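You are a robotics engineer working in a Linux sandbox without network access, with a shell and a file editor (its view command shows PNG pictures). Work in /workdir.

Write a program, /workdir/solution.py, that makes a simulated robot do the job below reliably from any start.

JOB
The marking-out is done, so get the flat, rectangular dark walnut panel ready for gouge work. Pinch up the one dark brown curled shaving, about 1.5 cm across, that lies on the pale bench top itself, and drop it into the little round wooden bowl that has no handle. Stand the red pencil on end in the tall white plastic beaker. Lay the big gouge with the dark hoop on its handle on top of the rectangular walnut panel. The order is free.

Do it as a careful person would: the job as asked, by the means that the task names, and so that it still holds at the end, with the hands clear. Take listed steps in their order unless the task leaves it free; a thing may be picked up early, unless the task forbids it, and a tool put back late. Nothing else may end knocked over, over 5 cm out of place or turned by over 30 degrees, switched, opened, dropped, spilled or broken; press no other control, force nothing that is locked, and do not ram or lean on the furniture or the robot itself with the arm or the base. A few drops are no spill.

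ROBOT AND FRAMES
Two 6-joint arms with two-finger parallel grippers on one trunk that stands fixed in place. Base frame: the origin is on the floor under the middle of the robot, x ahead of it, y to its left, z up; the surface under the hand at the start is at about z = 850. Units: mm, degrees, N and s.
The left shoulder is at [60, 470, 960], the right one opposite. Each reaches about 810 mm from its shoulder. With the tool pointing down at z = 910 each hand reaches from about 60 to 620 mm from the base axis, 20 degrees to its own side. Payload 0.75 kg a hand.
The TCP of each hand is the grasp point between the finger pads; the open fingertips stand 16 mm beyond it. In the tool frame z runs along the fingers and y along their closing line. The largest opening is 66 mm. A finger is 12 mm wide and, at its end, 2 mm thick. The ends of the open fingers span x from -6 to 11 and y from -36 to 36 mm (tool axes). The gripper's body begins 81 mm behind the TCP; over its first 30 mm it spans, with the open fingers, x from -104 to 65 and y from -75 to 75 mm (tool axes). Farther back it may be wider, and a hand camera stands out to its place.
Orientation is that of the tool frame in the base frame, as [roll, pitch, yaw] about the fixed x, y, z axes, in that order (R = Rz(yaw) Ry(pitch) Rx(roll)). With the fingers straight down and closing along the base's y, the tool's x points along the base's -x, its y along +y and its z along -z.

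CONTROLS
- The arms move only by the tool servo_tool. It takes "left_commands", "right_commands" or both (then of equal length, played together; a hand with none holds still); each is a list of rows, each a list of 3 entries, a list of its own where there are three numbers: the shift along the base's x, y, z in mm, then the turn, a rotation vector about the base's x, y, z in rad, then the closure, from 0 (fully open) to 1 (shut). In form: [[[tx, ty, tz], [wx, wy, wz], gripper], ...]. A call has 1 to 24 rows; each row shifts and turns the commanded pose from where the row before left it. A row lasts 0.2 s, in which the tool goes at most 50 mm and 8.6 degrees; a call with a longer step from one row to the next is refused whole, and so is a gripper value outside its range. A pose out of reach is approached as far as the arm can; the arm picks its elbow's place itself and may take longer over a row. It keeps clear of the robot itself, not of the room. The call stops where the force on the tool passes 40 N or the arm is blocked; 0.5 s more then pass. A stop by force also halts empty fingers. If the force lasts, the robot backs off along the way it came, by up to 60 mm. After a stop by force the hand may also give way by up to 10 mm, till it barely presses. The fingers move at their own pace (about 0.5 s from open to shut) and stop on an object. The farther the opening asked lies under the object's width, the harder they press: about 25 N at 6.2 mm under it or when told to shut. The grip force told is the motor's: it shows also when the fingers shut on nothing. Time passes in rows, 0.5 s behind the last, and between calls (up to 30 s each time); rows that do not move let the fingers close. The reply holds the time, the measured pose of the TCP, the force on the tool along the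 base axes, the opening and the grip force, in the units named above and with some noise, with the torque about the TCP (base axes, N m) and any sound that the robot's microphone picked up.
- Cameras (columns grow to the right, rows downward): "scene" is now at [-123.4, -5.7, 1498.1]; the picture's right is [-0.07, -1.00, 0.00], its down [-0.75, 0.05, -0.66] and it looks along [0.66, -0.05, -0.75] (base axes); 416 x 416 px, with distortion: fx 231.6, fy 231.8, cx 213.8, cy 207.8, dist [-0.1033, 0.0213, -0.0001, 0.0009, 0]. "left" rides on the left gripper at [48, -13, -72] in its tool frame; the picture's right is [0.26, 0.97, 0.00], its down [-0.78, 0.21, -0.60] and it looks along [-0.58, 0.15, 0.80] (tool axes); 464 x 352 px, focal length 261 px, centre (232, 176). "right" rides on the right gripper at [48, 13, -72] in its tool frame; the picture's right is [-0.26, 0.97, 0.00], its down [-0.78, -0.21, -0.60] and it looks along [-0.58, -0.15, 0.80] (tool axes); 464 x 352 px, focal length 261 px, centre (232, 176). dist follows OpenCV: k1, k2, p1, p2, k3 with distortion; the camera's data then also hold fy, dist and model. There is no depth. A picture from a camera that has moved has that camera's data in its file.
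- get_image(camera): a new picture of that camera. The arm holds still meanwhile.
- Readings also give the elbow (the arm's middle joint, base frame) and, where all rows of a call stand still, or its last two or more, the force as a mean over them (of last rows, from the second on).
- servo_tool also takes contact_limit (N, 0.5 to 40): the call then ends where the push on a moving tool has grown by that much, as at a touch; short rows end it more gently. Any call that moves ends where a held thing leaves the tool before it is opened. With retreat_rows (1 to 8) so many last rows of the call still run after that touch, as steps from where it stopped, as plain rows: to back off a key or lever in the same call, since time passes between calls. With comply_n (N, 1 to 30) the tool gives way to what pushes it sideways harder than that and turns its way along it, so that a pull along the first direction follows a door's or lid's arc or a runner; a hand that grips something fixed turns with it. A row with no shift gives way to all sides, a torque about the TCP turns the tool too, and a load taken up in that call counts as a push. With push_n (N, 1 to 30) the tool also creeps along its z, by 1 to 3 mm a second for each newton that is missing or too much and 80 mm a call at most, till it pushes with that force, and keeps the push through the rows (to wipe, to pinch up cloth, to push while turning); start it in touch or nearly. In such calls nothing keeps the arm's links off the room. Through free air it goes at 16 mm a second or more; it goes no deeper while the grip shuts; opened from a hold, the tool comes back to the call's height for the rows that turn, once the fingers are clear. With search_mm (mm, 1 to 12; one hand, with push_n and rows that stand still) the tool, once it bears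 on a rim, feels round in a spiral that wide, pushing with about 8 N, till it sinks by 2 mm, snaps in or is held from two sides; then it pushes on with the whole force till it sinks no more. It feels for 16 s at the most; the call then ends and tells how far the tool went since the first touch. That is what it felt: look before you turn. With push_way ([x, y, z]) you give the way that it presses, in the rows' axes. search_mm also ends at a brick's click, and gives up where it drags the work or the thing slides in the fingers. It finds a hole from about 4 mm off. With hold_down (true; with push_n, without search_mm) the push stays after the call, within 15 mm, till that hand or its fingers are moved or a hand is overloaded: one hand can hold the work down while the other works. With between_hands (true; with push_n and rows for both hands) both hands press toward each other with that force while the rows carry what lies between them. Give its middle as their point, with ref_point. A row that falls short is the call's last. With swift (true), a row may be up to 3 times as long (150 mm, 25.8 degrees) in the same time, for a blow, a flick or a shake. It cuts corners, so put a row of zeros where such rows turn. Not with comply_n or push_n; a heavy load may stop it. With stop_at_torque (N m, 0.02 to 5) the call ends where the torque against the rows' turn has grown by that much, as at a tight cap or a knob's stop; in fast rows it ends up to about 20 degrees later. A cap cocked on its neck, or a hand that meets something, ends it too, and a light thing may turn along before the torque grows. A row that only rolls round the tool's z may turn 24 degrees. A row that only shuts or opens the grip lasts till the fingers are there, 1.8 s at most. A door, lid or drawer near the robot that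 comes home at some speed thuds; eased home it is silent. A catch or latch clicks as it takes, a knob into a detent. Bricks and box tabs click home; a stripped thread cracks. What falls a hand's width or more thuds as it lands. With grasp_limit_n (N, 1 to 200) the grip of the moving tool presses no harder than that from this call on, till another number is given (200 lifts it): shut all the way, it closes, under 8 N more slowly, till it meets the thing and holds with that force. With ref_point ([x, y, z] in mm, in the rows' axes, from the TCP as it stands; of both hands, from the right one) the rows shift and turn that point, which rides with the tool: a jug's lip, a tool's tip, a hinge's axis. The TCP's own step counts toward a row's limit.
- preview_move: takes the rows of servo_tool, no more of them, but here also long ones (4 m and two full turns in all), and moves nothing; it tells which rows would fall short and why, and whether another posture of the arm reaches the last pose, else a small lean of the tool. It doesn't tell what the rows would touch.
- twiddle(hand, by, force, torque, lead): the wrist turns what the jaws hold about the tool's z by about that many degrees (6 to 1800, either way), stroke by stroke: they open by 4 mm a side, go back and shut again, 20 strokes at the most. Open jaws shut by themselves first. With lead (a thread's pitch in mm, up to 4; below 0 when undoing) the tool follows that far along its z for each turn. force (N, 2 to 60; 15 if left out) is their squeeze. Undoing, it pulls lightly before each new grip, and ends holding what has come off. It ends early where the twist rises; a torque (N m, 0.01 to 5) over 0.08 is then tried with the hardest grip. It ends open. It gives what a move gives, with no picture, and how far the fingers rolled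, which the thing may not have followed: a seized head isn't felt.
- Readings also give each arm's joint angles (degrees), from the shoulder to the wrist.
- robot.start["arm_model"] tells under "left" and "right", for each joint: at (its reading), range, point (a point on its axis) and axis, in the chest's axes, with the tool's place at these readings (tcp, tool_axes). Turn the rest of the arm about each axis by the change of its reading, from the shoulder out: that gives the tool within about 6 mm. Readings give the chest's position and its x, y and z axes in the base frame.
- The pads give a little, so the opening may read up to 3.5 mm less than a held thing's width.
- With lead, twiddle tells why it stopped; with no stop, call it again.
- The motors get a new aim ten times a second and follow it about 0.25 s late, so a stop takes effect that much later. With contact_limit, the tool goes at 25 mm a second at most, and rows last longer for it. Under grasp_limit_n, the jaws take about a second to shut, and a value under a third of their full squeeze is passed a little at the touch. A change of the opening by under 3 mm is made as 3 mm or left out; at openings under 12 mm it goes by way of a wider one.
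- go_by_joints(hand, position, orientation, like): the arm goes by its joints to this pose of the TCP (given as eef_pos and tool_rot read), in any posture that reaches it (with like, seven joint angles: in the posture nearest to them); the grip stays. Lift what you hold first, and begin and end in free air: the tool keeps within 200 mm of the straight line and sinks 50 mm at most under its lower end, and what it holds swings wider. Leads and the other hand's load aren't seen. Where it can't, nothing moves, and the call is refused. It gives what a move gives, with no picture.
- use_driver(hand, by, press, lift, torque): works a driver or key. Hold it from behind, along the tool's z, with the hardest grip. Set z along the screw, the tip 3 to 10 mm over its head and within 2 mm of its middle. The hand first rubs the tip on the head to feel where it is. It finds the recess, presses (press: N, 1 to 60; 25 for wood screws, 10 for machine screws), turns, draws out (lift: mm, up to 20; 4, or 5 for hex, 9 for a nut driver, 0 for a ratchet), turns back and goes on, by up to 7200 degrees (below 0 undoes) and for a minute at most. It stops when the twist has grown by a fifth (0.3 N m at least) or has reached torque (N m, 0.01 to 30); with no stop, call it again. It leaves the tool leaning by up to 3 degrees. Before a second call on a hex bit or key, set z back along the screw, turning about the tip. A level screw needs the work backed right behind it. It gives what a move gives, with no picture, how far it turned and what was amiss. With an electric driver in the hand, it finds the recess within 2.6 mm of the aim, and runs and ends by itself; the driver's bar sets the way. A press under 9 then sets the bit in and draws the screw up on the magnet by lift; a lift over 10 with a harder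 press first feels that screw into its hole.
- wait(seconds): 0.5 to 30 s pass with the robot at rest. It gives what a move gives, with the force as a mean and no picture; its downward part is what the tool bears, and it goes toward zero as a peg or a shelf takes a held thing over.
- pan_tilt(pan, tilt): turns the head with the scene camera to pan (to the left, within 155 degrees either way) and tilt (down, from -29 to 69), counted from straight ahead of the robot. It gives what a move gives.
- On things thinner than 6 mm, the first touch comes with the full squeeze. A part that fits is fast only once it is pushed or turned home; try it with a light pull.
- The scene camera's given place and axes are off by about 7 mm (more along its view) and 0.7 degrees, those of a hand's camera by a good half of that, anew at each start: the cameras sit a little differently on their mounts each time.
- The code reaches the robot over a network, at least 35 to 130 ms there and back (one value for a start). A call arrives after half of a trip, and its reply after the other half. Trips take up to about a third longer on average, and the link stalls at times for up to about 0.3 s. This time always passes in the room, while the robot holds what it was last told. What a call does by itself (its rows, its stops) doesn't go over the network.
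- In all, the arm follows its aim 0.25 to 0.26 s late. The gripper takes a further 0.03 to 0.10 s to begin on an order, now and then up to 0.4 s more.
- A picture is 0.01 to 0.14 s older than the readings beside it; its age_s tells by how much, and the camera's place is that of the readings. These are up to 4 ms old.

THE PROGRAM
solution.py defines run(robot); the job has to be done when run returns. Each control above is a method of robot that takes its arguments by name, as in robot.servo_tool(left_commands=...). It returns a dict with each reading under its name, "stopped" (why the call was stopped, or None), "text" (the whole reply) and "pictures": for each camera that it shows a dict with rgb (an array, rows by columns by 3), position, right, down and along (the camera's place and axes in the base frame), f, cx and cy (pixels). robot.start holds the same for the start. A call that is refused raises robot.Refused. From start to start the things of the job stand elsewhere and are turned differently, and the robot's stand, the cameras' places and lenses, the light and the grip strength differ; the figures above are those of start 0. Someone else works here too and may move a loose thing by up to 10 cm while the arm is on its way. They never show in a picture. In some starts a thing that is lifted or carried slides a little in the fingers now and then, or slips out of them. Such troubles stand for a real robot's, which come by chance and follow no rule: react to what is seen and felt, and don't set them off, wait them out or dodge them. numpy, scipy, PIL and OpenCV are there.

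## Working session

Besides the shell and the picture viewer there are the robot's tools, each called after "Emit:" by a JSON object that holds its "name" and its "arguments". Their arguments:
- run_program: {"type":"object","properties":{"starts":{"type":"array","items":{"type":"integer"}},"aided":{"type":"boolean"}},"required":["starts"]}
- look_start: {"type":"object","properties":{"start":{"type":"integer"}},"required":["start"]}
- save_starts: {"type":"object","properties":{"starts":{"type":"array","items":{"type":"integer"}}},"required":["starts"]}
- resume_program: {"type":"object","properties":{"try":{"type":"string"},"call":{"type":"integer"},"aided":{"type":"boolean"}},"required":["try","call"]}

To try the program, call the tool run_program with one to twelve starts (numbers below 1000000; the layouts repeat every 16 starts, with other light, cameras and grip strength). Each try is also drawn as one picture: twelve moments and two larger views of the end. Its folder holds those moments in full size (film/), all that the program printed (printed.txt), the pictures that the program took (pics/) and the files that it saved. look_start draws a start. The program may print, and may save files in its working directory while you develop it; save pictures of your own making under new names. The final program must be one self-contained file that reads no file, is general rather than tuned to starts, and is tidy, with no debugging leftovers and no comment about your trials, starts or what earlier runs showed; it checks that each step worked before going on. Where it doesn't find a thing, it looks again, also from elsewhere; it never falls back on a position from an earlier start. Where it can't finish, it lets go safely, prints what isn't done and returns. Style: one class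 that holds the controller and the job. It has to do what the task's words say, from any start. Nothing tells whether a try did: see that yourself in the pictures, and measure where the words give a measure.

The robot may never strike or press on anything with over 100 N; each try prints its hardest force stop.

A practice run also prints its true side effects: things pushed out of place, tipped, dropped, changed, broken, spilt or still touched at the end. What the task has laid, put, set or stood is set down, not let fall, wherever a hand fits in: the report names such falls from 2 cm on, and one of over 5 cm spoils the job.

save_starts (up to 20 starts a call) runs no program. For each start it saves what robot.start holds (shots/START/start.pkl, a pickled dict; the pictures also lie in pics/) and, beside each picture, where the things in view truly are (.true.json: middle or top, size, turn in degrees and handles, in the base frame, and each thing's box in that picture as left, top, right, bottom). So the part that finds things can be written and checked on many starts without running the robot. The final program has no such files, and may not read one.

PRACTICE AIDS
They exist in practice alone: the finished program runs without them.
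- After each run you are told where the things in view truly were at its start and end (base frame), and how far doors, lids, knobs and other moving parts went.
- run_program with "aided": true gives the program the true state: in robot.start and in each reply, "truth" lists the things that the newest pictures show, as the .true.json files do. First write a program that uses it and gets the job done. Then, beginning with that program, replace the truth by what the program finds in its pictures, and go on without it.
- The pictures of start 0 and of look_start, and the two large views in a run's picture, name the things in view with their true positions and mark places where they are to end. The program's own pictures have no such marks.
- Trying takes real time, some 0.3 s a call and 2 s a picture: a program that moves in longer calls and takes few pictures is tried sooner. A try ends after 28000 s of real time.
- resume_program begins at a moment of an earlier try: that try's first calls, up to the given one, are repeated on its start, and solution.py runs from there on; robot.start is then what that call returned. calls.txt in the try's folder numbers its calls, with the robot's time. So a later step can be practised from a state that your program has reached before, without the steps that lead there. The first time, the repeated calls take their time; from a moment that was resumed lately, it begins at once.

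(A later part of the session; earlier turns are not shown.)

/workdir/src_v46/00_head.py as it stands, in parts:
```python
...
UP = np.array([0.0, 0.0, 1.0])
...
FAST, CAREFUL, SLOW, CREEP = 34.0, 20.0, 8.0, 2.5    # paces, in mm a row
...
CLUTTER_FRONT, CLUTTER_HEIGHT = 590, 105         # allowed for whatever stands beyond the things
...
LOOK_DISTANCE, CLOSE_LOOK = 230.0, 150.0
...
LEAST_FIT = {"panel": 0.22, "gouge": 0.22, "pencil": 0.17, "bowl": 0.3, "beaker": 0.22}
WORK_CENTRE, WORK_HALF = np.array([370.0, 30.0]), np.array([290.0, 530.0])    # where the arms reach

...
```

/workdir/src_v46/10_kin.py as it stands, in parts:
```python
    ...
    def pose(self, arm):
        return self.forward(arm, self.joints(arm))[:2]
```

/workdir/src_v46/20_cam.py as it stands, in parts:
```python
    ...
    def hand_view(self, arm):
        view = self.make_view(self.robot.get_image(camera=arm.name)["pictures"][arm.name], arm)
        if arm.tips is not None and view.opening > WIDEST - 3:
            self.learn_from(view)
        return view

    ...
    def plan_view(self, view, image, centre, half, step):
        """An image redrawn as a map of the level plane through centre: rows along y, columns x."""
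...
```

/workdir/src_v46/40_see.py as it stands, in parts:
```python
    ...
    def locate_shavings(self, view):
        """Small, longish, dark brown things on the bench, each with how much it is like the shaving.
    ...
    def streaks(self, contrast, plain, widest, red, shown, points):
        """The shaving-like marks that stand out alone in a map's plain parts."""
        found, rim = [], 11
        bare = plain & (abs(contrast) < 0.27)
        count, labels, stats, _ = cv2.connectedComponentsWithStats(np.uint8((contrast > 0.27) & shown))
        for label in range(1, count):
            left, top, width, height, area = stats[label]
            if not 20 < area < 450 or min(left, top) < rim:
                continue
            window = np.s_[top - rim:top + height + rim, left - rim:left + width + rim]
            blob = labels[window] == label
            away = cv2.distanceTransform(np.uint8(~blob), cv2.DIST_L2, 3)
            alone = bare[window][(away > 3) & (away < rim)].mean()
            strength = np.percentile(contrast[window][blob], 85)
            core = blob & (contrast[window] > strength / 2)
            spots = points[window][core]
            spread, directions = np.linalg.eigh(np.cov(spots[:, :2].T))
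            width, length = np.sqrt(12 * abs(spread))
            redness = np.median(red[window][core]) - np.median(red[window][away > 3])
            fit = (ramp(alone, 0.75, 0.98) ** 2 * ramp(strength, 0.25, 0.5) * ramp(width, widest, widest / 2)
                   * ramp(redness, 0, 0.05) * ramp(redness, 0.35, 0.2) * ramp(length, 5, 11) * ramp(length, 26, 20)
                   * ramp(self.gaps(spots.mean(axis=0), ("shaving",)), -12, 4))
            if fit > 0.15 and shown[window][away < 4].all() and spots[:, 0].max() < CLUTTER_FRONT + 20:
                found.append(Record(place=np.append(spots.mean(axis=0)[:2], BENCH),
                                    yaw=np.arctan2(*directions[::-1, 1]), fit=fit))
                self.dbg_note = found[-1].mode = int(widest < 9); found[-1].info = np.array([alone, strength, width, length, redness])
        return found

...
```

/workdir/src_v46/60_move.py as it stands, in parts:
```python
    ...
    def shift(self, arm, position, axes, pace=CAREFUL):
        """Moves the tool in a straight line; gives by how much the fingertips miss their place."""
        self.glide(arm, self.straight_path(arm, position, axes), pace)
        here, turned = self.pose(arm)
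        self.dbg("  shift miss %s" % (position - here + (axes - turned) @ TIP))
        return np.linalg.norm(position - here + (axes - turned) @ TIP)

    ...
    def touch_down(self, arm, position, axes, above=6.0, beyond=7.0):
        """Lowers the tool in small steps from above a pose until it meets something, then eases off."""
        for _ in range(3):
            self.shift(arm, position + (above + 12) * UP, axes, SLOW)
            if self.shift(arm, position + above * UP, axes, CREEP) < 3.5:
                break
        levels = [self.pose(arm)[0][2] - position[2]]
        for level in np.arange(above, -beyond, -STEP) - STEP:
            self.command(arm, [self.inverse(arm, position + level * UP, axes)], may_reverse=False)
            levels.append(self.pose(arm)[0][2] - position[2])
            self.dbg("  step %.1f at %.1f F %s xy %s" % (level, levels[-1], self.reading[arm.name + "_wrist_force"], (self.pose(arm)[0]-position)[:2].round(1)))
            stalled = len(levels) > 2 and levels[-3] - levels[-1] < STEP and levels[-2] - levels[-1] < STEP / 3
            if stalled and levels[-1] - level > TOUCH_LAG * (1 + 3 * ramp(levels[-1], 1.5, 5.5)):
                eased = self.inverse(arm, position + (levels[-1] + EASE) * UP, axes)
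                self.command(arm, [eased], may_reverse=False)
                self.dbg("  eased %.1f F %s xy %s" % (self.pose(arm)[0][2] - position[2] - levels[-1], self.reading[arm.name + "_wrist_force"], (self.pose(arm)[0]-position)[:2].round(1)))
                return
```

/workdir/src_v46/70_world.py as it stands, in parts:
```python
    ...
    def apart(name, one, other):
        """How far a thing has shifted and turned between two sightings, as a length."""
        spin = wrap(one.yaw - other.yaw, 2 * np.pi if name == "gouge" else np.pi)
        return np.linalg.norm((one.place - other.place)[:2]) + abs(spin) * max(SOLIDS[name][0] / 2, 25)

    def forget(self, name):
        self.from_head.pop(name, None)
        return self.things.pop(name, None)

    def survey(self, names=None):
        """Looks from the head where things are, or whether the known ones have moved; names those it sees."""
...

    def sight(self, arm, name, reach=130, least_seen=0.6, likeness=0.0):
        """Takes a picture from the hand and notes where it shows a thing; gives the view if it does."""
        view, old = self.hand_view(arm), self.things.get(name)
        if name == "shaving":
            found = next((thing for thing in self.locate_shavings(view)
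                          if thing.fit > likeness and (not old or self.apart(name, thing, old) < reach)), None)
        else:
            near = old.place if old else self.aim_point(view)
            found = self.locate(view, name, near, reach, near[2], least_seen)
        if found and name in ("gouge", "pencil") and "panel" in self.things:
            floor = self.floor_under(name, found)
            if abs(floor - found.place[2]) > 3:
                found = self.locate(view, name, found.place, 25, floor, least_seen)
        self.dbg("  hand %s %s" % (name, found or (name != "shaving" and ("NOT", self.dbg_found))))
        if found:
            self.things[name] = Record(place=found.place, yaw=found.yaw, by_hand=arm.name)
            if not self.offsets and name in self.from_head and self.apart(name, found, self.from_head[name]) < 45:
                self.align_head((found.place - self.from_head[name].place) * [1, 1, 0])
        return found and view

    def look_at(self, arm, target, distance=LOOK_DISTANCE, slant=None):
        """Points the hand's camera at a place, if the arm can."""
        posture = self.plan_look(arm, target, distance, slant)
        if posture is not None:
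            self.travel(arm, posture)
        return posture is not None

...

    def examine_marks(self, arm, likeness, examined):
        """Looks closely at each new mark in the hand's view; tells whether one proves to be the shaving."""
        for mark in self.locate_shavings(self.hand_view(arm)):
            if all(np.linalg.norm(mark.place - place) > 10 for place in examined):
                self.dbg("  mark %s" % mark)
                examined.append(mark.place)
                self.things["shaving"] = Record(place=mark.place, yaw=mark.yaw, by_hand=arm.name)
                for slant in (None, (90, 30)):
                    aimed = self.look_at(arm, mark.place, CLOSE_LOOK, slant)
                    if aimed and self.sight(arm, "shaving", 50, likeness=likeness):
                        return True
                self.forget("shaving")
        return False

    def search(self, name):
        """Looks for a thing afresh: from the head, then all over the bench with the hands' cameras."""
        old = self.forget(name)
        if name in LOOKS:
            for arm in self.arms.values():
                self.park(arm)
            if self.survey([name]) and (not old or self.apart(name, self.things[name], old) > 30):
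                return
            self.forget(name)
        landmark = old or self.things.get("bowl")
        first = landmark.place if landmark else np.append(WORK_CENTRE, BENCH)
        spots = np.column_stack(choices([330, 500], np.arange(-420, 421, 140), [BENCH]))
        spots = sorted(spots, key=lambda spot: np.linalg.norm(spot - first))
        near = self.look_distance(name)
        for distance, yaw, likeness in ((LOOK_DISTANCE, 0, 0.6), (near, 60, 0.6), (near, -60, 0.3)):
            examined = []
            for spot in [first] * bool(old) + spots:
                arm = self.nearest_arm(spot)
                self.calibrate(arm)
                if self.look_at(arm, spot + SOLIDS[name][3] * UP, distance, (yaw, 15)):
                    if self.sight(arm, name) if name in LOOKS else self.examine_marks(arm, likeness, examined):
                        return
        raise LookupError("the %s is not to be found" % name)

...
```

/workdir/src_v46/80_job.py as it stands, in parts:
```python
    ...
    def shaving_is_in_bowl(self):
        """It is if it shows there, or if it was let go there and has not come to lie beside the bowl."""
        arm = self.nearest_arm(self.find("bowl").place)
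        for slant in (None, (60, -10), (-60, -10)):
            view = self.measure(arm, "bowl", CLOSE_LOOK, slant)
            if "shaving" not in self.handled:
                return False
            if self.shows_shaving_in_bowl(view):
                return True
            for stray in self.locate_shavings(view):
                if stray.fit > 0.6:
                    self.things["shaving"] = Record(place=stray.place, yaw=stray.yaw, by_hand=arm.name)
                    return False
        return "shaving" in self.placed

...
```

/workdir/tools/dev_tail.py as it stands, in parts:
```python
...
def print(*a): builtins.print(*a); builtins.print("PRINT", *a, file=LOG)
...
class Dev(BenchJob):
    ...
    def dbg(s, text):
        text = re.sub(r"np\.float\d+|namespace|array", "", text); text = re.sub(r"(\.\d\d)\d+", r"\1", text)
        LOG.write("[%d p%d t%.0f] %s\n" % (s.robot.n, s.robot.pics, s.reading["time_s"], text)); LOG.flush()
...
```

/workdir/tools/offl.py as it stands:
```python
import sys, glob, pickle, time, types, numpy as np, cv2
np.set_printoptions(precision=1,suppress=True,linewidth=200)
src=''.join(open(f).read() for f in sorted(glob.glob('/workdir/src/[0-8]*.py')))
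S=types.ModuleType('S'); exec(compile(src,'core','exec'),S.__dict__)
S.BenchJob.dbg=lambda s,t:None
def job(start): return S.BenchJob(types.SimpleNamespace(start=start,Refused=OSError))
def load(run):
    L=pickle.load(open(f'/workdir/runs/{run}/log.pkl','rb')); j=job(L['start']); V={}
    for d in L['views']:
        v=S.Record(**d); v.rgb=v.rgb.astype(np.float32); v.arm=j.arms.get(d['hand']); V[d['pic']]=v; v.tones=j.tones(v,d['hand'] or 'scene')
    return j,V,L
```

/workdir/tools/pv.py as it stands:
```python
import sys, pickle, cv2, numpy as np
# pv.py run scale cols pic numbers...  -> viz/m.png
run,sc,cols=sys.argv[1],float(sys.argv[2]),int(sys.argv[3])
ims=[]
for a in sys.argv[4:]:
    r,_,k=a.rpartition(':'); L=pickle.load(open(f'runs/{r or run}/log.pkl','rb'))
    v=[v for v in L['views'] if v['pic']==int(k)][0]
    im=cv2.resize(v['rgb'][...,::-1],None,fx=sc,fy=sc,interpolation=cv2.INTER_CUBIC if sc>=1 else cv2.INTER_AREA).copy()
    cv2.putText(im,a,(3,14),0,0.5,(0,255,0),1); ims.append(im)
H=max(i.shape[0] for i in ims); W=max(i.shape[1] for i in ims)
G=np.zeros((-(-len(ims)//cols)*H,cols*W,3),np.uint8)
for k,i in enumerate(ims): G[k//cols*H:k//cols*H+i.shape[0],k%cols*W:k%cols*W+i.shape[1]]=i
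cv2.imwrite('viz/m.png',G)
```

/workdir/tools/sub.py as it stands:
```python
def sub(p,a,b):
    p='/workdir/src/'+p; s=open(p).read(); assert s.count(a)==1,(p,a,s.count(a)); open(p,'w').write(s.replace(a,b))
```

View /workdir/viz/m.png

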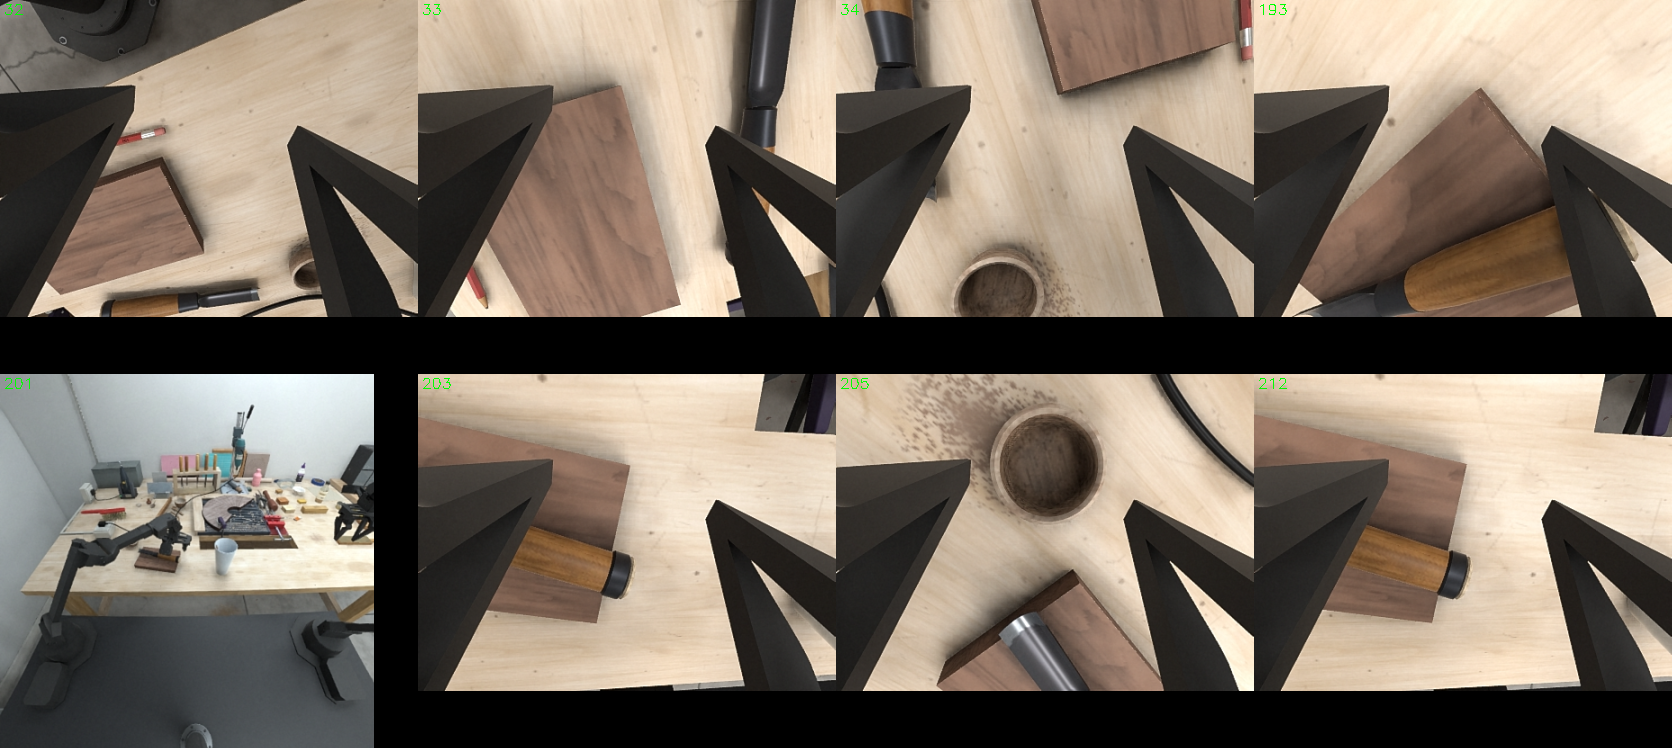

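```bash
cd /workdir && for s in 247 249; do grep 'STOP\|streak' runs/047_start$s/log.txt | cut -c1-110 | head -14; done; cat tools/chk.py
```

```text
   STOP {'left_eef_pos': [484.5, 473.2, 925.5], 'left_wrist_force': [-5.1, 0.2, -2.0], 'left_width': 2.0, 'lef
[50 p15 t89]   streak 0.00
[54 p16 t102]   streak 0.00
[57 p17 t110]   streak 0.00
   STOP {'left_eef_pos': [576.9, 345.3, 958.3], 'left_wrist_force': [16.9, -4.2, 5.7], 'left_width': 2.2, 'lef
[86 p23 t162]   streak 0.00
[90 p24 t175]   streak 0.00
[93 p25 t183]   streak 0.00
   STOP {'left_eef_pos': [589.4, 128.2, 930.3], 'left_wrist_force': [5.6, -3.7, 0.7], 'left_width': 0.0, 'left
[476 p132 t977]   streak 0.00
[479 p133 t985]   streak 0.00
[482 p134 t993]   streak 0.00
[666 p196 t1428]   streak 0.00
[670 p197 t1440]   streak 0.00
   STOP {'left_eef_pos': [415.8, 305.0, 934.1], 'left_wrist_force': [1.8, -0.6, 1.0], 'left_width': 2.0, 'left
[51 p16 t93]   streak 0.13
[53 p17 t98]   streak 0.16
   STOP {'left_eef_pos': [518.7, 338.3, 909.3], 'left_wrist_force': [5.2, -1.8, 2.9], 'left_width': 2.6, 'left
[89 p24 t167]   streak 0.30
[91 p25 t173]   streak 0.70
[237 p53 t422]   streak 0.38
[240 p54 t433]   streak 0.25
[243 p55 t441]   streak 0.70
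import sys,re; sys.path.insert(0,'tools')
from offl import *
tiles=[]
for d in sorted(glob.glob('runs/%s_*'%sys.argv[1]),key=lambda d:int(d.split('start')[1])):
    j,V,L=load(d[5:]); T=open(d+'/log.txt').read(); col=[]
    for key,name in (('streak','bowl'),('beaker red','beaker')):
        m=re.findall(r'\[\d+ p(\d+) t\d+\]\s+'+key,T)
        if not m: col.append(np.zeros((200,200,3),np.uint8)); continue
        v=V[int(m[-1])]; c=v.things[name]['place']+S.SOLIDS[name][3]*S.UP
        v.free[:]=1; img=j.plan_view(v,v.rgb,c,40 if name=='bowl' else 62,0.4 if name=='bowl' else 0.62)[0]
        col.append(cv2.resize(np.uint8(np.clip(img*(1.5 if name=='bowl' else 1),0,255)),(200,200))[...,::-1].copy())
    t=np.vstack(col); cv2.putText(t,d.split('start')[1],(3,14),0,0.5,(0,160,0),2); tiles.append(t)
while len(tiles)%6: tiles.append(tiles[0]*0)
cv2.imwrite('viz/m.png',np.vstack([np.hstack(tiles[i:i+6]) for i in range(0,len(tiles),6)]))
```

```bash
cd /workdir && python3 tools/chk.py 047 >/dev/null
```

```text
(no output)
```

View /workdir/viz/m.png

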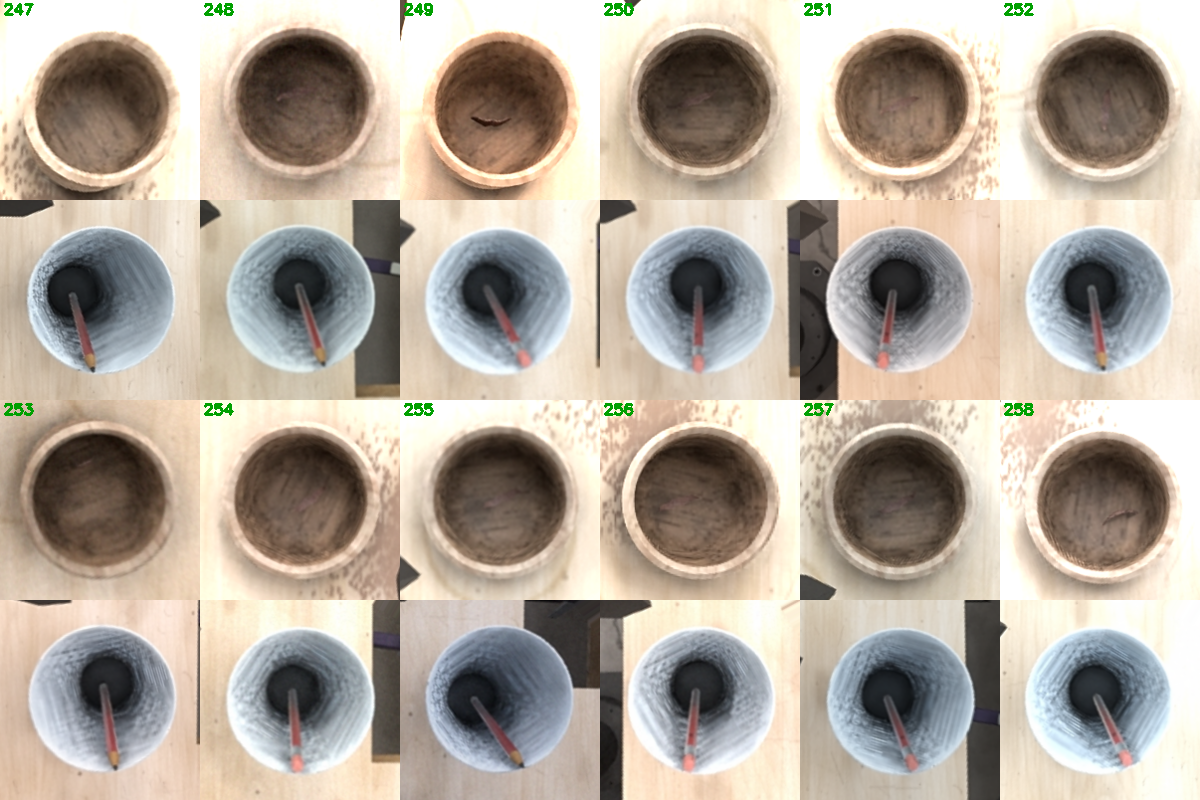

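```bash
cd /workdir && cat > /tmp/d.py <<'E'
import sys; sys.path.insert(0,'tools')
from offl import *
L=pickle.load(open('runs/047_start247/log.pkl','rb')); j=job(L['start'])
V={d['pic']:S.Record(**d) for d in L['views']}
ims=[]
for k in (15,23,24,25,26,27):
    v=V[k]; v.rgb=v.rgb.astype(np.float32)
    img,sh,_=j.plan_view(v,v.rgb,np.array([590,335,850.]),150,0.6)
    im=np.uint8(np.clip(img*sh[...,None],0,255))[::-1,:,::-1].copy(); cv2.putText(im,str(k),(3,14),0,.5,(0,0,255),1); ims.append(im)
cv2.imwrite('viz/m.png',np.vstack([np.hstack(ims[i:i+3]) for i in range(0,len(ims),3)]))
E
python3 /tmp/d.py
```

```text
(no output)
```

View /workdir/viz/m.png

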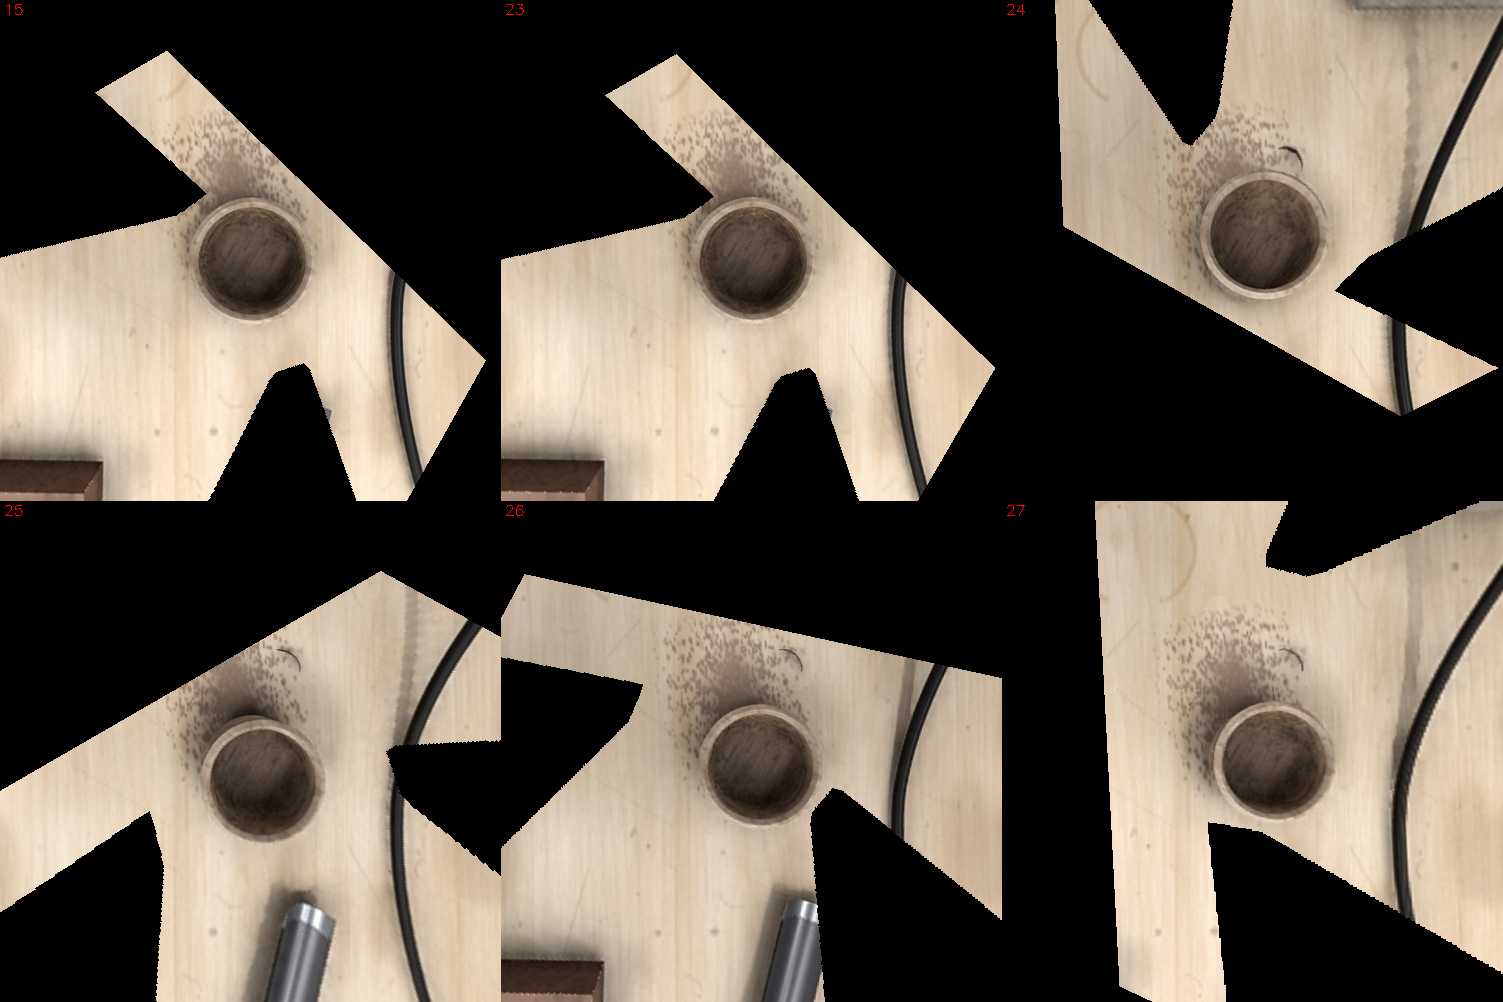

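```bash
cd /workdir && cat > /tmp/e.py <<'E'
import sys; sys.path.insert(0,'tools')
from sub import sub
sub('40_see.py','''            if fit > 0.15 and shown[window][away < 4].all() and spots[:, 0].max() < CLUTTER_FRONT + 20:
''','''            if fit > 0.15 and shown[window][away < 4].all():
''')
sub('70_world.py','''    def sight(self, arm, name, reach=130, least_seen=0.6, likeness=0.0):''','''    def sight(self, arm, name, reach=130, least_seen=0.6):''')
sub('70_world.py','''        if name == "shaving":
            found = next((thing for thing in self.locate_shavings(view)
                          if thing.fit > likeness and (not old or self.apart(name, thing, old) < reach)), None)
''','''        if name == "shaving":                # a faint mark counts only where the shaving is expected
            found = next((mark for mark in self.locate_shavings(view)
                          if self.apart(name, mark, old) < (reach if mark.fit > LIKENESS else 14)), None)
''')
s=open('src/70_world.py').read()
a=s.index('    def examine_marks'); b=s.index('    def search(')
s=s[:a]+'''    def proves_shaving(self, arm, place, likeness):
        """Whether close looks from two sides show the shaving at one spot, as no shadow or edge would."""
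        earlier = []
        for slant in (None, (90, 30), (-90, 30)):
            if self.look_at(arm, place, CLOSE_LOOK, slant):
                marks = [mark for mark in self.locate_shavings(self.hand_view(arm)) if mark.fit > likeness]
                self.dbg("    close %s" % [(m.place, m.fit) for m in marks])
                for mark, other in product(marks, earlier):
                    if np.linalg.norm(mark.place - other.place) < 4.5:
                        self.things["shaving"] = Record(place=mark.place, yaw=mark.yaw, by_hand=arm.name)
                        return True
                earlier += marks
        return False

    def examine_marks(self, arm, likeness, examined):
        """Goes through the new marks in the hand's view; tells whether one of them is the shaving."""
        for mark in self.locate_shavings(self.hand_view(arm)):
            if all(np.linalg.norm(mark.place - place) > 10 for place in examined):
                self.dbg("  mark %s" % mark)
                examined.append(mark.place)
                if self.proves_shaving(arm, mark.place, likeness):
                    return True
        return False

'''+s[b:]
open('src/70_world.py','w').write(s)
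sub('70_world.py','''((LOOK_DISTANCE, 0, 0.6), (near, 60, 0.6), (near, -60, 0.3))''','''((LOOK_DISTANCE, 0, LIKENESS), (near, 60, LIKENESS), (near, -60, 0.35))''')
sub('80_job.py','stray.fit > 0.6','stray.fit > LIKENESS')
sub('00_head.py','''WORK_CENTRE, WORK_HALF''','''LIKENESS = 0.6                                   # from this fit on, a mark is clearly like the shaving
WORK_CENTRE, WORK_HALF''')
sub('60_move.py','''            if self.shift(arm, position + above * UP, axes, CREEP) < 3.5:
                break
''','''            if self.shift(arm, position + above * UP, axes, CREEP) < 3.5:
                break
            if self.pose(arm)[0][2] > position[2] + above + 9:
                raise RuntimeError("something is in the %s hand's way" % arm.name)
''')
E
python3 /tmp/e.py; head -30 tools/exp_pinch.py | cut -c1-220; python3 tools/s_pinch.py 036 | cut -c1-130 | sed -n '/^U/,/^V/p'
# how far above its aim has the creeping hand ever stayed, in tries without a block?
cat > /tmp/d.py <<'E'
import glob,re,numpy as np
R=[]
for f in glob.glob('runs/0[2-4]*/log.txt'):
    if int(f[5:8])<23: continue
    L=open(f).read().split('\n')
    for i,l in enumerate(L):
        if ' step ' in l and 'shift miss' in L[i-1]:
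            k=i-1
            while k>i-7 and 'shift miss' in L[k] and 'shift miss' in L[k-1]:
                z=float(re.search(r'\[\s*(\S+)\s+(\S+)\s+(\S+?)\s*\]$',L[k])[3]); R.append((z,f[5:17],L[k][:16]))
                k-=2
                if k<i-2 and abs(float(re.search(r'(\S+?)\s*\]$',L[k])[1]) if 'shift miss' in L[k] else 0)<2: break
R.sort(); print(len(R),R[:22])
E
python3 /tmp/d.py
```

```text
VARIANTS = @V@
def run(robot):
    s = Dev(Spy(robot)); s.keep = lambda v: v
    rng = np.random.default_rng(int(abs(robot.start["left_eef_pos"][0] * 10)))
    global EASE
    try:
        s.set_up(); s.find("bowl")
        arm, _ = s.best_arm("shaving", s.plan_shaving_grasp)
        s.measure(arm, "shaving")
        for k in range(@N@):
            name = list(VARIANTS)[(k + int(abs(robot.start["left_eef_pos"][0] * 10))) % len(VARIANTS)]
            steps, EASE = VARIANTS[name]
            try:
                for _ in range(3):
                    planned = s.things["shaving"]; g = s.plan_shaving_grasp(arm, planned)
                    s.travel(arm, s.inverse(arm, g.position - HOVER * g.axes[:, 2], g.axes))
                    if s.sight(arm, "shaving", 40) and s.apart("shaving", s.things["shaving"], planned) < 14 and abs(wrap(s.things["shaving"].yaw - planned.yaw, np.pi)) < 0.3: break
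                    if s.things["shaving"] is planned and not (s.look_at(arm, planned.place) and s.sight(arm, "shaving")): s.dbg("RES LOST"); return
                thing = s.things["shaving"]
                skew = rng.normal() * 5 * DEG; along, across = rng.normal(size=2) * [1.2, 1.0]
                spin = turn(2, wrap(thing.yaw - planned.yaw, np.pi) + skew)
                position, axes = thing.place + spin @ (g.position - planned.place), spin @ g.axes
                position = position + along * axes[:, 0] * [1, 1, 0] + across * axes[:, 1] * [1, 1, 0]
                s.grip(arm, OPENINGS["shaving"])
                s.touch_down(arm, position, axes)
                p0 = s.pose(arm)[0]; f0 = s.reading[arm.name + "_wrist_force"][2]
                for op, lim in steps:
                    if isinstance(op, tuple):
                        arm.closure = 1 - op[-1] / WIDEST
U 53 median w,f [4.4 7.8] hard 2
     ['104k0', 3.8, 4.8, 'lifted 3.8 f 4.3', 'moved 24']
     ['104k24', 2.1, 6.8, 'LEFT lifted 2.2 f 0.0']
     ['105k16', 2.2, 0.2, 'lifted 2.6 f 1.4']
     ['105k34', 4.8, 4.7, 'lifted 4.8 f 5.3', 'moved 20']
     ['213k14', 4.8, 5.0, 'lifted 4.8 f 5.7', 'moved 17']
     ['4k9', 3.5, 8.1, 'lifted 3.5 f 8.2', 'moved 23']
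     ['96k0', 3.7, 7.9, 'lifted 3.5 f 7.9', 'moved 26']
     ['96k9', 3.0, 32.4, 'lifted 3.0 f 32.0', 'moved 17']
     ['96k12', 4.8, 5.4, 'lifted 4.8 f 4.3', 'moved 16']
     ['96k21', 2.1, 0.1, 'lifted 2.1 f 0.1']
     ['96k33', 2.1, 0.1, 'lifted 2.1 f 0.0']
     ['99k1', 2.0, 0.1, 'lifted 2.0 f 0.1', 'LOST']
V 52 median w,f [4.4 6.8] hard 9
1141 [(-19.1, '047_start247', '[447 p128 t940] '), (-10.6, '038_start14/', '[116 p28 t240]  '), (-10.0, '023_start211', '[120 p29 t243]  '), (-9.7, '047_start247', '[642 p193 t1383]'), (-9.0, '047_start247', '[646 p193 t1390]'), (-8.8, '047_start247', '[644 p193 t1386]'), (-8.4, '038_start9/l', '[391 p72 t806]  '), (-8.0, '038_start9/l', '[393 p72 t809]  '), (-7.8, '038_start11/', '[28 p9 t64]   sh'), (-7.6, '043_start223', '[65 p16 t133]   '), (-6.6, '040_start219', '[341 p69 t706]  '), (-6.4, '040_start225', '[503 p136 t1033]'), (-6.1, '041_start222', '[155 p60 t706]  '), (-6.0, '044_start245', '[1062 p308 t2658'), (-5.8, '038_start214', '[66 p16 t135]   '), (-5.7, '023_start209', '[158 p35 t295]  '), (-5.1, '023_start201', '[153 p33 t278]  '), (-5.0, '038_start214', '[68 p16 t138]   '), (-5.0, '038_start9/l', '[25 p9 t48]   sh'), (-4.8, '038_start9/l', '[79 p19 t180]   '), (-4.8, '044_start235', '[202 p41 t415]  '), (-4.5, '038_start9/l', '[322 p59 t654]  ')]
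```

```bash
cd /workdir && cat > /tmp/e.py <<'E'
import sys; sys.path.insert(0,'tools')
from sub import sub
sub('60_move.py','''            if self.pose(arm)[0][2] > position[2] + above + 9:
                raise RuntimeError("something is in the %s hand's way" % arm.name)
''','')
E
python3 /tmp/e.py; sed -n '78,84p' runs/047_start247/calls.txt; for s in 257 258; do echo "-- $s"; awk '/== stand_pencil_in_beaker 0/{p=1} /cannot be brought/{print; exit} p' runs/047_start$s/log.txt | grep 'gripped\|held pencil\|NEW\|beaker (\|beaker .(\|cannot\|grasp cost' | cut -c1-135 | tail -22; done; tools/resume.sh 047_start247
```

```text
78 144.5 s servo_tool
79 149.0 s servo_tool
80 150.2 s servo_tool
81 151.0 s go_by_joints
82 151.7 s go_by_joints
83 151.8 s get_image
84 157.9 s servo_tool
-- 257
[169 p47 t335]   hand beaker ('NOT', (fit=(0.12), place=([ 411.3, -370.2,  850. ]), yaw=(0.0), seen=(0.64)))
[172 p48 t342]   head beaker (fit=(0.44), place=([ 404., -355.,  850.]), yaw=(0.0), seen=(1.0))
[172 p48 t342]   NEW PLACE beaker
[174 p49 t345]   hand beaker (fit=(0.37), place=([ 409.4, -369.9,  850. ]), yaw=(0.0), seen=(0.94))
[176 p50 t347]   hand beaker (fit=(0.29), place=([ 409.4, -369.9,  850. ]), yaw=(0.0), seen=(0.83))
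[179 p51 t354]   held pencil fit 1.00 swing 0.5 aside 18
[180 p52 t354]   head beaker (fit=(0.44), place=([ 403.4, -354.9,  850. ]), yaw=(0.0), seen=(1.0))
[180 p52 t354]   NEW PLACE beaker
[183 p53 t360]   hand beaker ('NOT', (fit=(0.12), place=([ 410.4, -369.9,  850. ]), yaw=(0.0), seen=(0.67)))
[186 p54 t368]   head beaker (fit=(0.44), place=([ 403., -355.,  850.]), yaw=(0.0), seen=(1.0))
[186 p54 t368]   NEW PLACE beaker
[188 p55 t370]   hand beaker (fit=(0.37), place=([ 409.9, -370. ,  850. ]), yaw=(0.0), seen=(0.93))
[190 p56 t372]   hand beaker (fit=(0.31), place=([ 408.9, -370. ,  850. ]), yaw=(0.0), seen=(0.84))
[193 p57 t378]   held pencil fit 1.00 swing 0.5 aside 20
[194 p58 t378]   head beaker (fit=(0.44), place=([ 402.9, -355. ,  850. ]), yaw=(0.0), seen=(1.0))
[194 p58 t378]   NEW PLACE beaker
[197 p59 t385]   hand beaker ('NOT', (fit=(0.09), place=([ 410.9, -371. ,  850. ]), yaw=(0.0), seen=(0.68)))
[200 p60 t393]   head beaker (fit=(0.44), place=([ 403., -355.,  850.]), yaw=(0.0), seen=(1.0))
[200 p60 t393]   NEW PLACE beaker
[202 p61 t396]   hand beaker (fit=(0.37), place=([ 409.9, -370. ,  850. ]), yaw=(0.0), seen=(0.93))
[204 p62 t397]   hand beaker (fit=(0.31), place=([ 408.9, -370. ,  850. ]), yaw=(0.0), seen=(0.84))
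PRINT A step failed: the pencil cannot be brought over the beaker
-- 258
[69 p23 t143]   hand beaker (fit=(0.72), place=([ 402., -273.,  850.]), yaw=(0.0), seen=(1.0))
[72 p25 t147]   head beaker (fit=(0.39), place=([ 387.5, -264.5,  850. ]), yaw=(0.0), seen=(0.76))
[72 p25 t147]   grasp cost 5.0 near []
[75 p26 t158]   head beaker (fit=(0.56), place=([ 387. , -265.5,  850. ]), yaw=(0.0), seen=(1.0))
[87 p27 t174]   gripped pencil width 0.0 force 25.6 off [ 0.2 -1.   7.1] F [0.2, -1.3, -4.7]
[96 p28 t190]   head beaker (fit=(0.56), place=([ 387. , -265.5,  850. ]), yaw=(0.0), seen=(1.0))
[99 p29 t200]   hand beaker (fit=(0.71), place=([ 402., -274.,  850.]), yaw=(0.0), seen=(1.0))
[102 p31 t204]   head beaker (fit=(0.0), place=([ 422. , -240.5,  850. ]), yaw=(0.0), seen=(0.0))
[102 p31 t204]   grasp cost 4.9 near []
[104 p32 t210]   head beaker (fit=(0.55), place=([ 387. , -265.5,  850. ]), yaw=(0.0), seen=(1.0))
[116 p33 t226]   gripped pencil width 6.0 force 33.2 off [ 0.1 -1.4  0.4] F [1.7, 4.2, 0.6]
PRINT A step failed: the pencil cannot be brought over the beaker
1550 solution.py
```

Emit:
{"name": "resume_program", "arguments": {"try": "047_start247", "call": 82}}

```text
start 247: the program ran to its end; ended at 492 s after 173 calls; force stops 0; side effects: none; picture: runs/048_start247/film.png
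truly, at the start (base frame, mm): small wooden bowl middle [588.0, 324.0, 864.0], turned -31.0 degrees; pencil middle [331.0, 138.0, 854.0], turned -98.0 degrees; white plastic beaker middle [394.0, -136.0, 933.0], turned 20.0 degrees; hooped carving gouge middle [589.0, 133.0, 863.0], turned 75.0 degrees; walnut panel middle [431.0, 105.0, 861.0], turned 88.0 degrees
truly, at the end (base frame, mm): small wooden bowl middle [588.0, 324.0, 864.0], turned -31.0 degrees; white plastic beaker middle [394.0, -136.0, 933.0], turned 20.0 degrees; hooped carving gouge middle [431.0, 100.0, 887.0], turned 88.0 degrees; walnut panel middle [431.0, 105.0, 861.0], turned 88.0 degrees
truly, parts that move: vice handle turns from 0 (shut) to 6300 (open) degrees: 3734 at the start, 3734 to 3734 on the way, 3734 at the end; vice jaw slides from 0 (shut) to 70 (open) mm: 41.5 at the start, 41.5 to 41.5 on the way, 41.5 at the end; clamp release lever turns from 0 (shut) to 18 (open) degrees: -0 at the start, -0 to -0 on the way, -0 at the end; sliding clamp jaw slides from -88 (shut) to 85 (open) mm: -0.5 at the start, -0.5 to -0.5 on the way, -0.5 at the end; clamp trigger turns from 0 (shut) to 18 (open) degrees: -0 at the start, -0 to -0 on the way, -0 at the end
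All done.
calls 173 pics 39 time 492.0 cpu 42
```

```bash
cd /workdir; grep 'shaving\|mark\|close\|streak' runs/048_start247/log.txt | awk -F'info' '{print $1}' | cut -c1-140; sed -n '/p27 t1[67]/,/p27 t174/p' runs/047_start258/log.txt | cut -c1-110 | tail -12; sed -n '/p33 t226/,/PRINT A/p' runs/047_start258/log.txt | cut -c1-120; awk '/PRINT A step failed: the pencil cannot/{p=1} p' runs/047_start258/log.txt | grep 'gripped\|grasp cost\|held' | cut -c1-120 | head -5;  python3 tools/pv.py 047_start257 0.8 4 47 48 49 50
```

```text
[4 p1 t154] == put_shaving_in_bowl 0
[14 p6 t179]   streak 0.00
[18 p7 t191]   streak 0.00
[21 p8 t199]   hand shaving (place=([613.5, 392.6, 850. ]), yaw=(2.43), fit=(1.0), mode=0, 
[27 p11 t213]   hand shaving (place=([613.2, 393.3, 850. ]), yaw=(2.41), fit=(1.0), mode=0, 
[39 p11 t229]   gripped shaving width 3.4 force 12.1 off [-0.2 -1.9 -0.7] F [-1.3, 0.4, 4.2]
[47 p12 t247] == put_shaving_in_bowl 1
[51 p13 t256]   streak 1.57
[249 p55 t459] == stand_pencil_in_beaker 0
[254 p56 t476]   hand beaker (fit=(0.61), place=([ 402., -275.,  850.]), yaw=(0.0), seen=(1.0))
[254 p56 t476]   beaker red [250, 194, 158, 102, 63]
[254 p56 t476] == lay_gouge_on_panel 0
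[259 p57 t494]   hand panel (fit=(0.36), place=([411.,  89., 850.]), yaw=(1.64), seen=(0.92))
[261 p58 t497]   hand gouge (fit=(0.78), place=([414.,  89., 872.]), yaw=(4.60), seen=(0.95))
[268 p59 t513]   head panel (fit=(0.31), place=([401.,  99., 850.]), yaw=(1.68), seen=(1.0))
[268 p59 t513]   head gouge (fit=(0.52), place=([404.5,  98. , 872. ]), yaw=(4.62), seen=(1.0))
[268 p59 t513]   head bowl (fit=(0.53), place=([598., 271., 850.]), yaw=(0.0), seen=(1.0))
[268 p59 t513]   head beaker (fit=(0.43), place=([ 386. , -266.5,  850. ]), yaw=(0.0), seen=(1.0))
PRINT All done.
PRINT calls 268 pics 59 time 512.6 cpu 71
[116 p33 t226]   gripped pencil width 6.0 force 33.2 off [ 0.1 -1.4  0.4] F [1.7, 4.2, 0.6]
[117 p33 t228]   shift miss [ 3.2 -2.7  3.8]
PRINT A step failed: the pencil cannot be brought over the beaker
[147 p37 t276]   grasp cost 4.8 near []
[154 p41 t290]   grasp cost 2.3 near ['beaker']
[169 p43 t310]   gripped pencil width 6.4 force 33.2 off [-0.5  0.6 -1.8] F [-8.6, -17.9, 2.8]
[176 p44 t332]   held pencil fit 1.00 swing 0.5 aside 2
[206 p49 t386]   grasp cost 1.0 near []
```

View /workdir/viz/m.png

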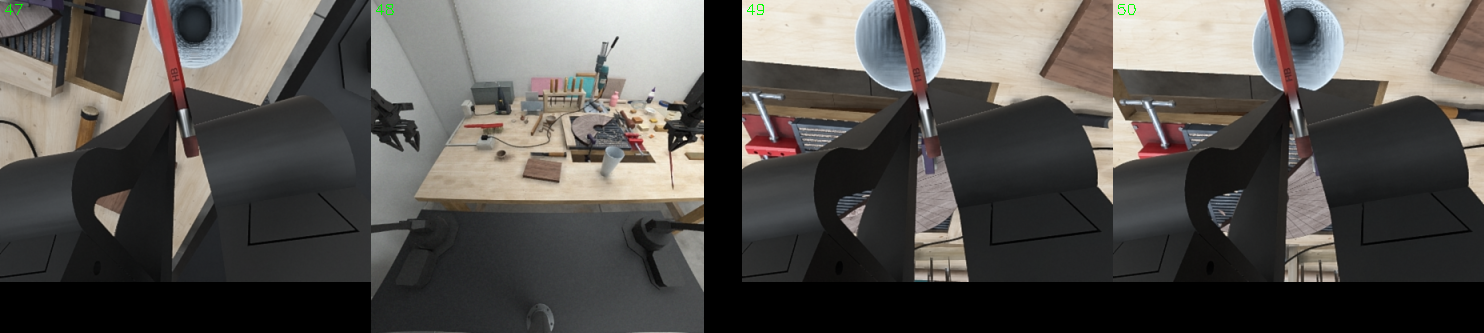

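```bash
cd /workdir && cat > /tmp/e.py <<'E'
import sys; sys.path.insert(0,'tools')
from sub import sub
sub('70_world.py','''                return
            self.forget(name)
''','''                return
            self.things.pop(name, None)
''')
sub('60_move.py','''            if self.shift(arm, position + above * UP, axes, CREEP) < 3.5:
                break
''','''            from_above = self.pose(arm)[0][2] > position[2] + above + 3      # else friction feels like a touch
            if self.shift(arm, position + above * UP, axes, CREEP) < 3.5 and from_above:
                break
''')
E
python3 /tmp/e.py; rm -rf src_v49; cp -r src src_v49; tools/build.sh; ls runs/048_start247/pics | head -6
```

```text
1551 solution.py
106_scene.json
106_scene.png
108_left.json
108_left.png
111_left.json
111_left.png
```

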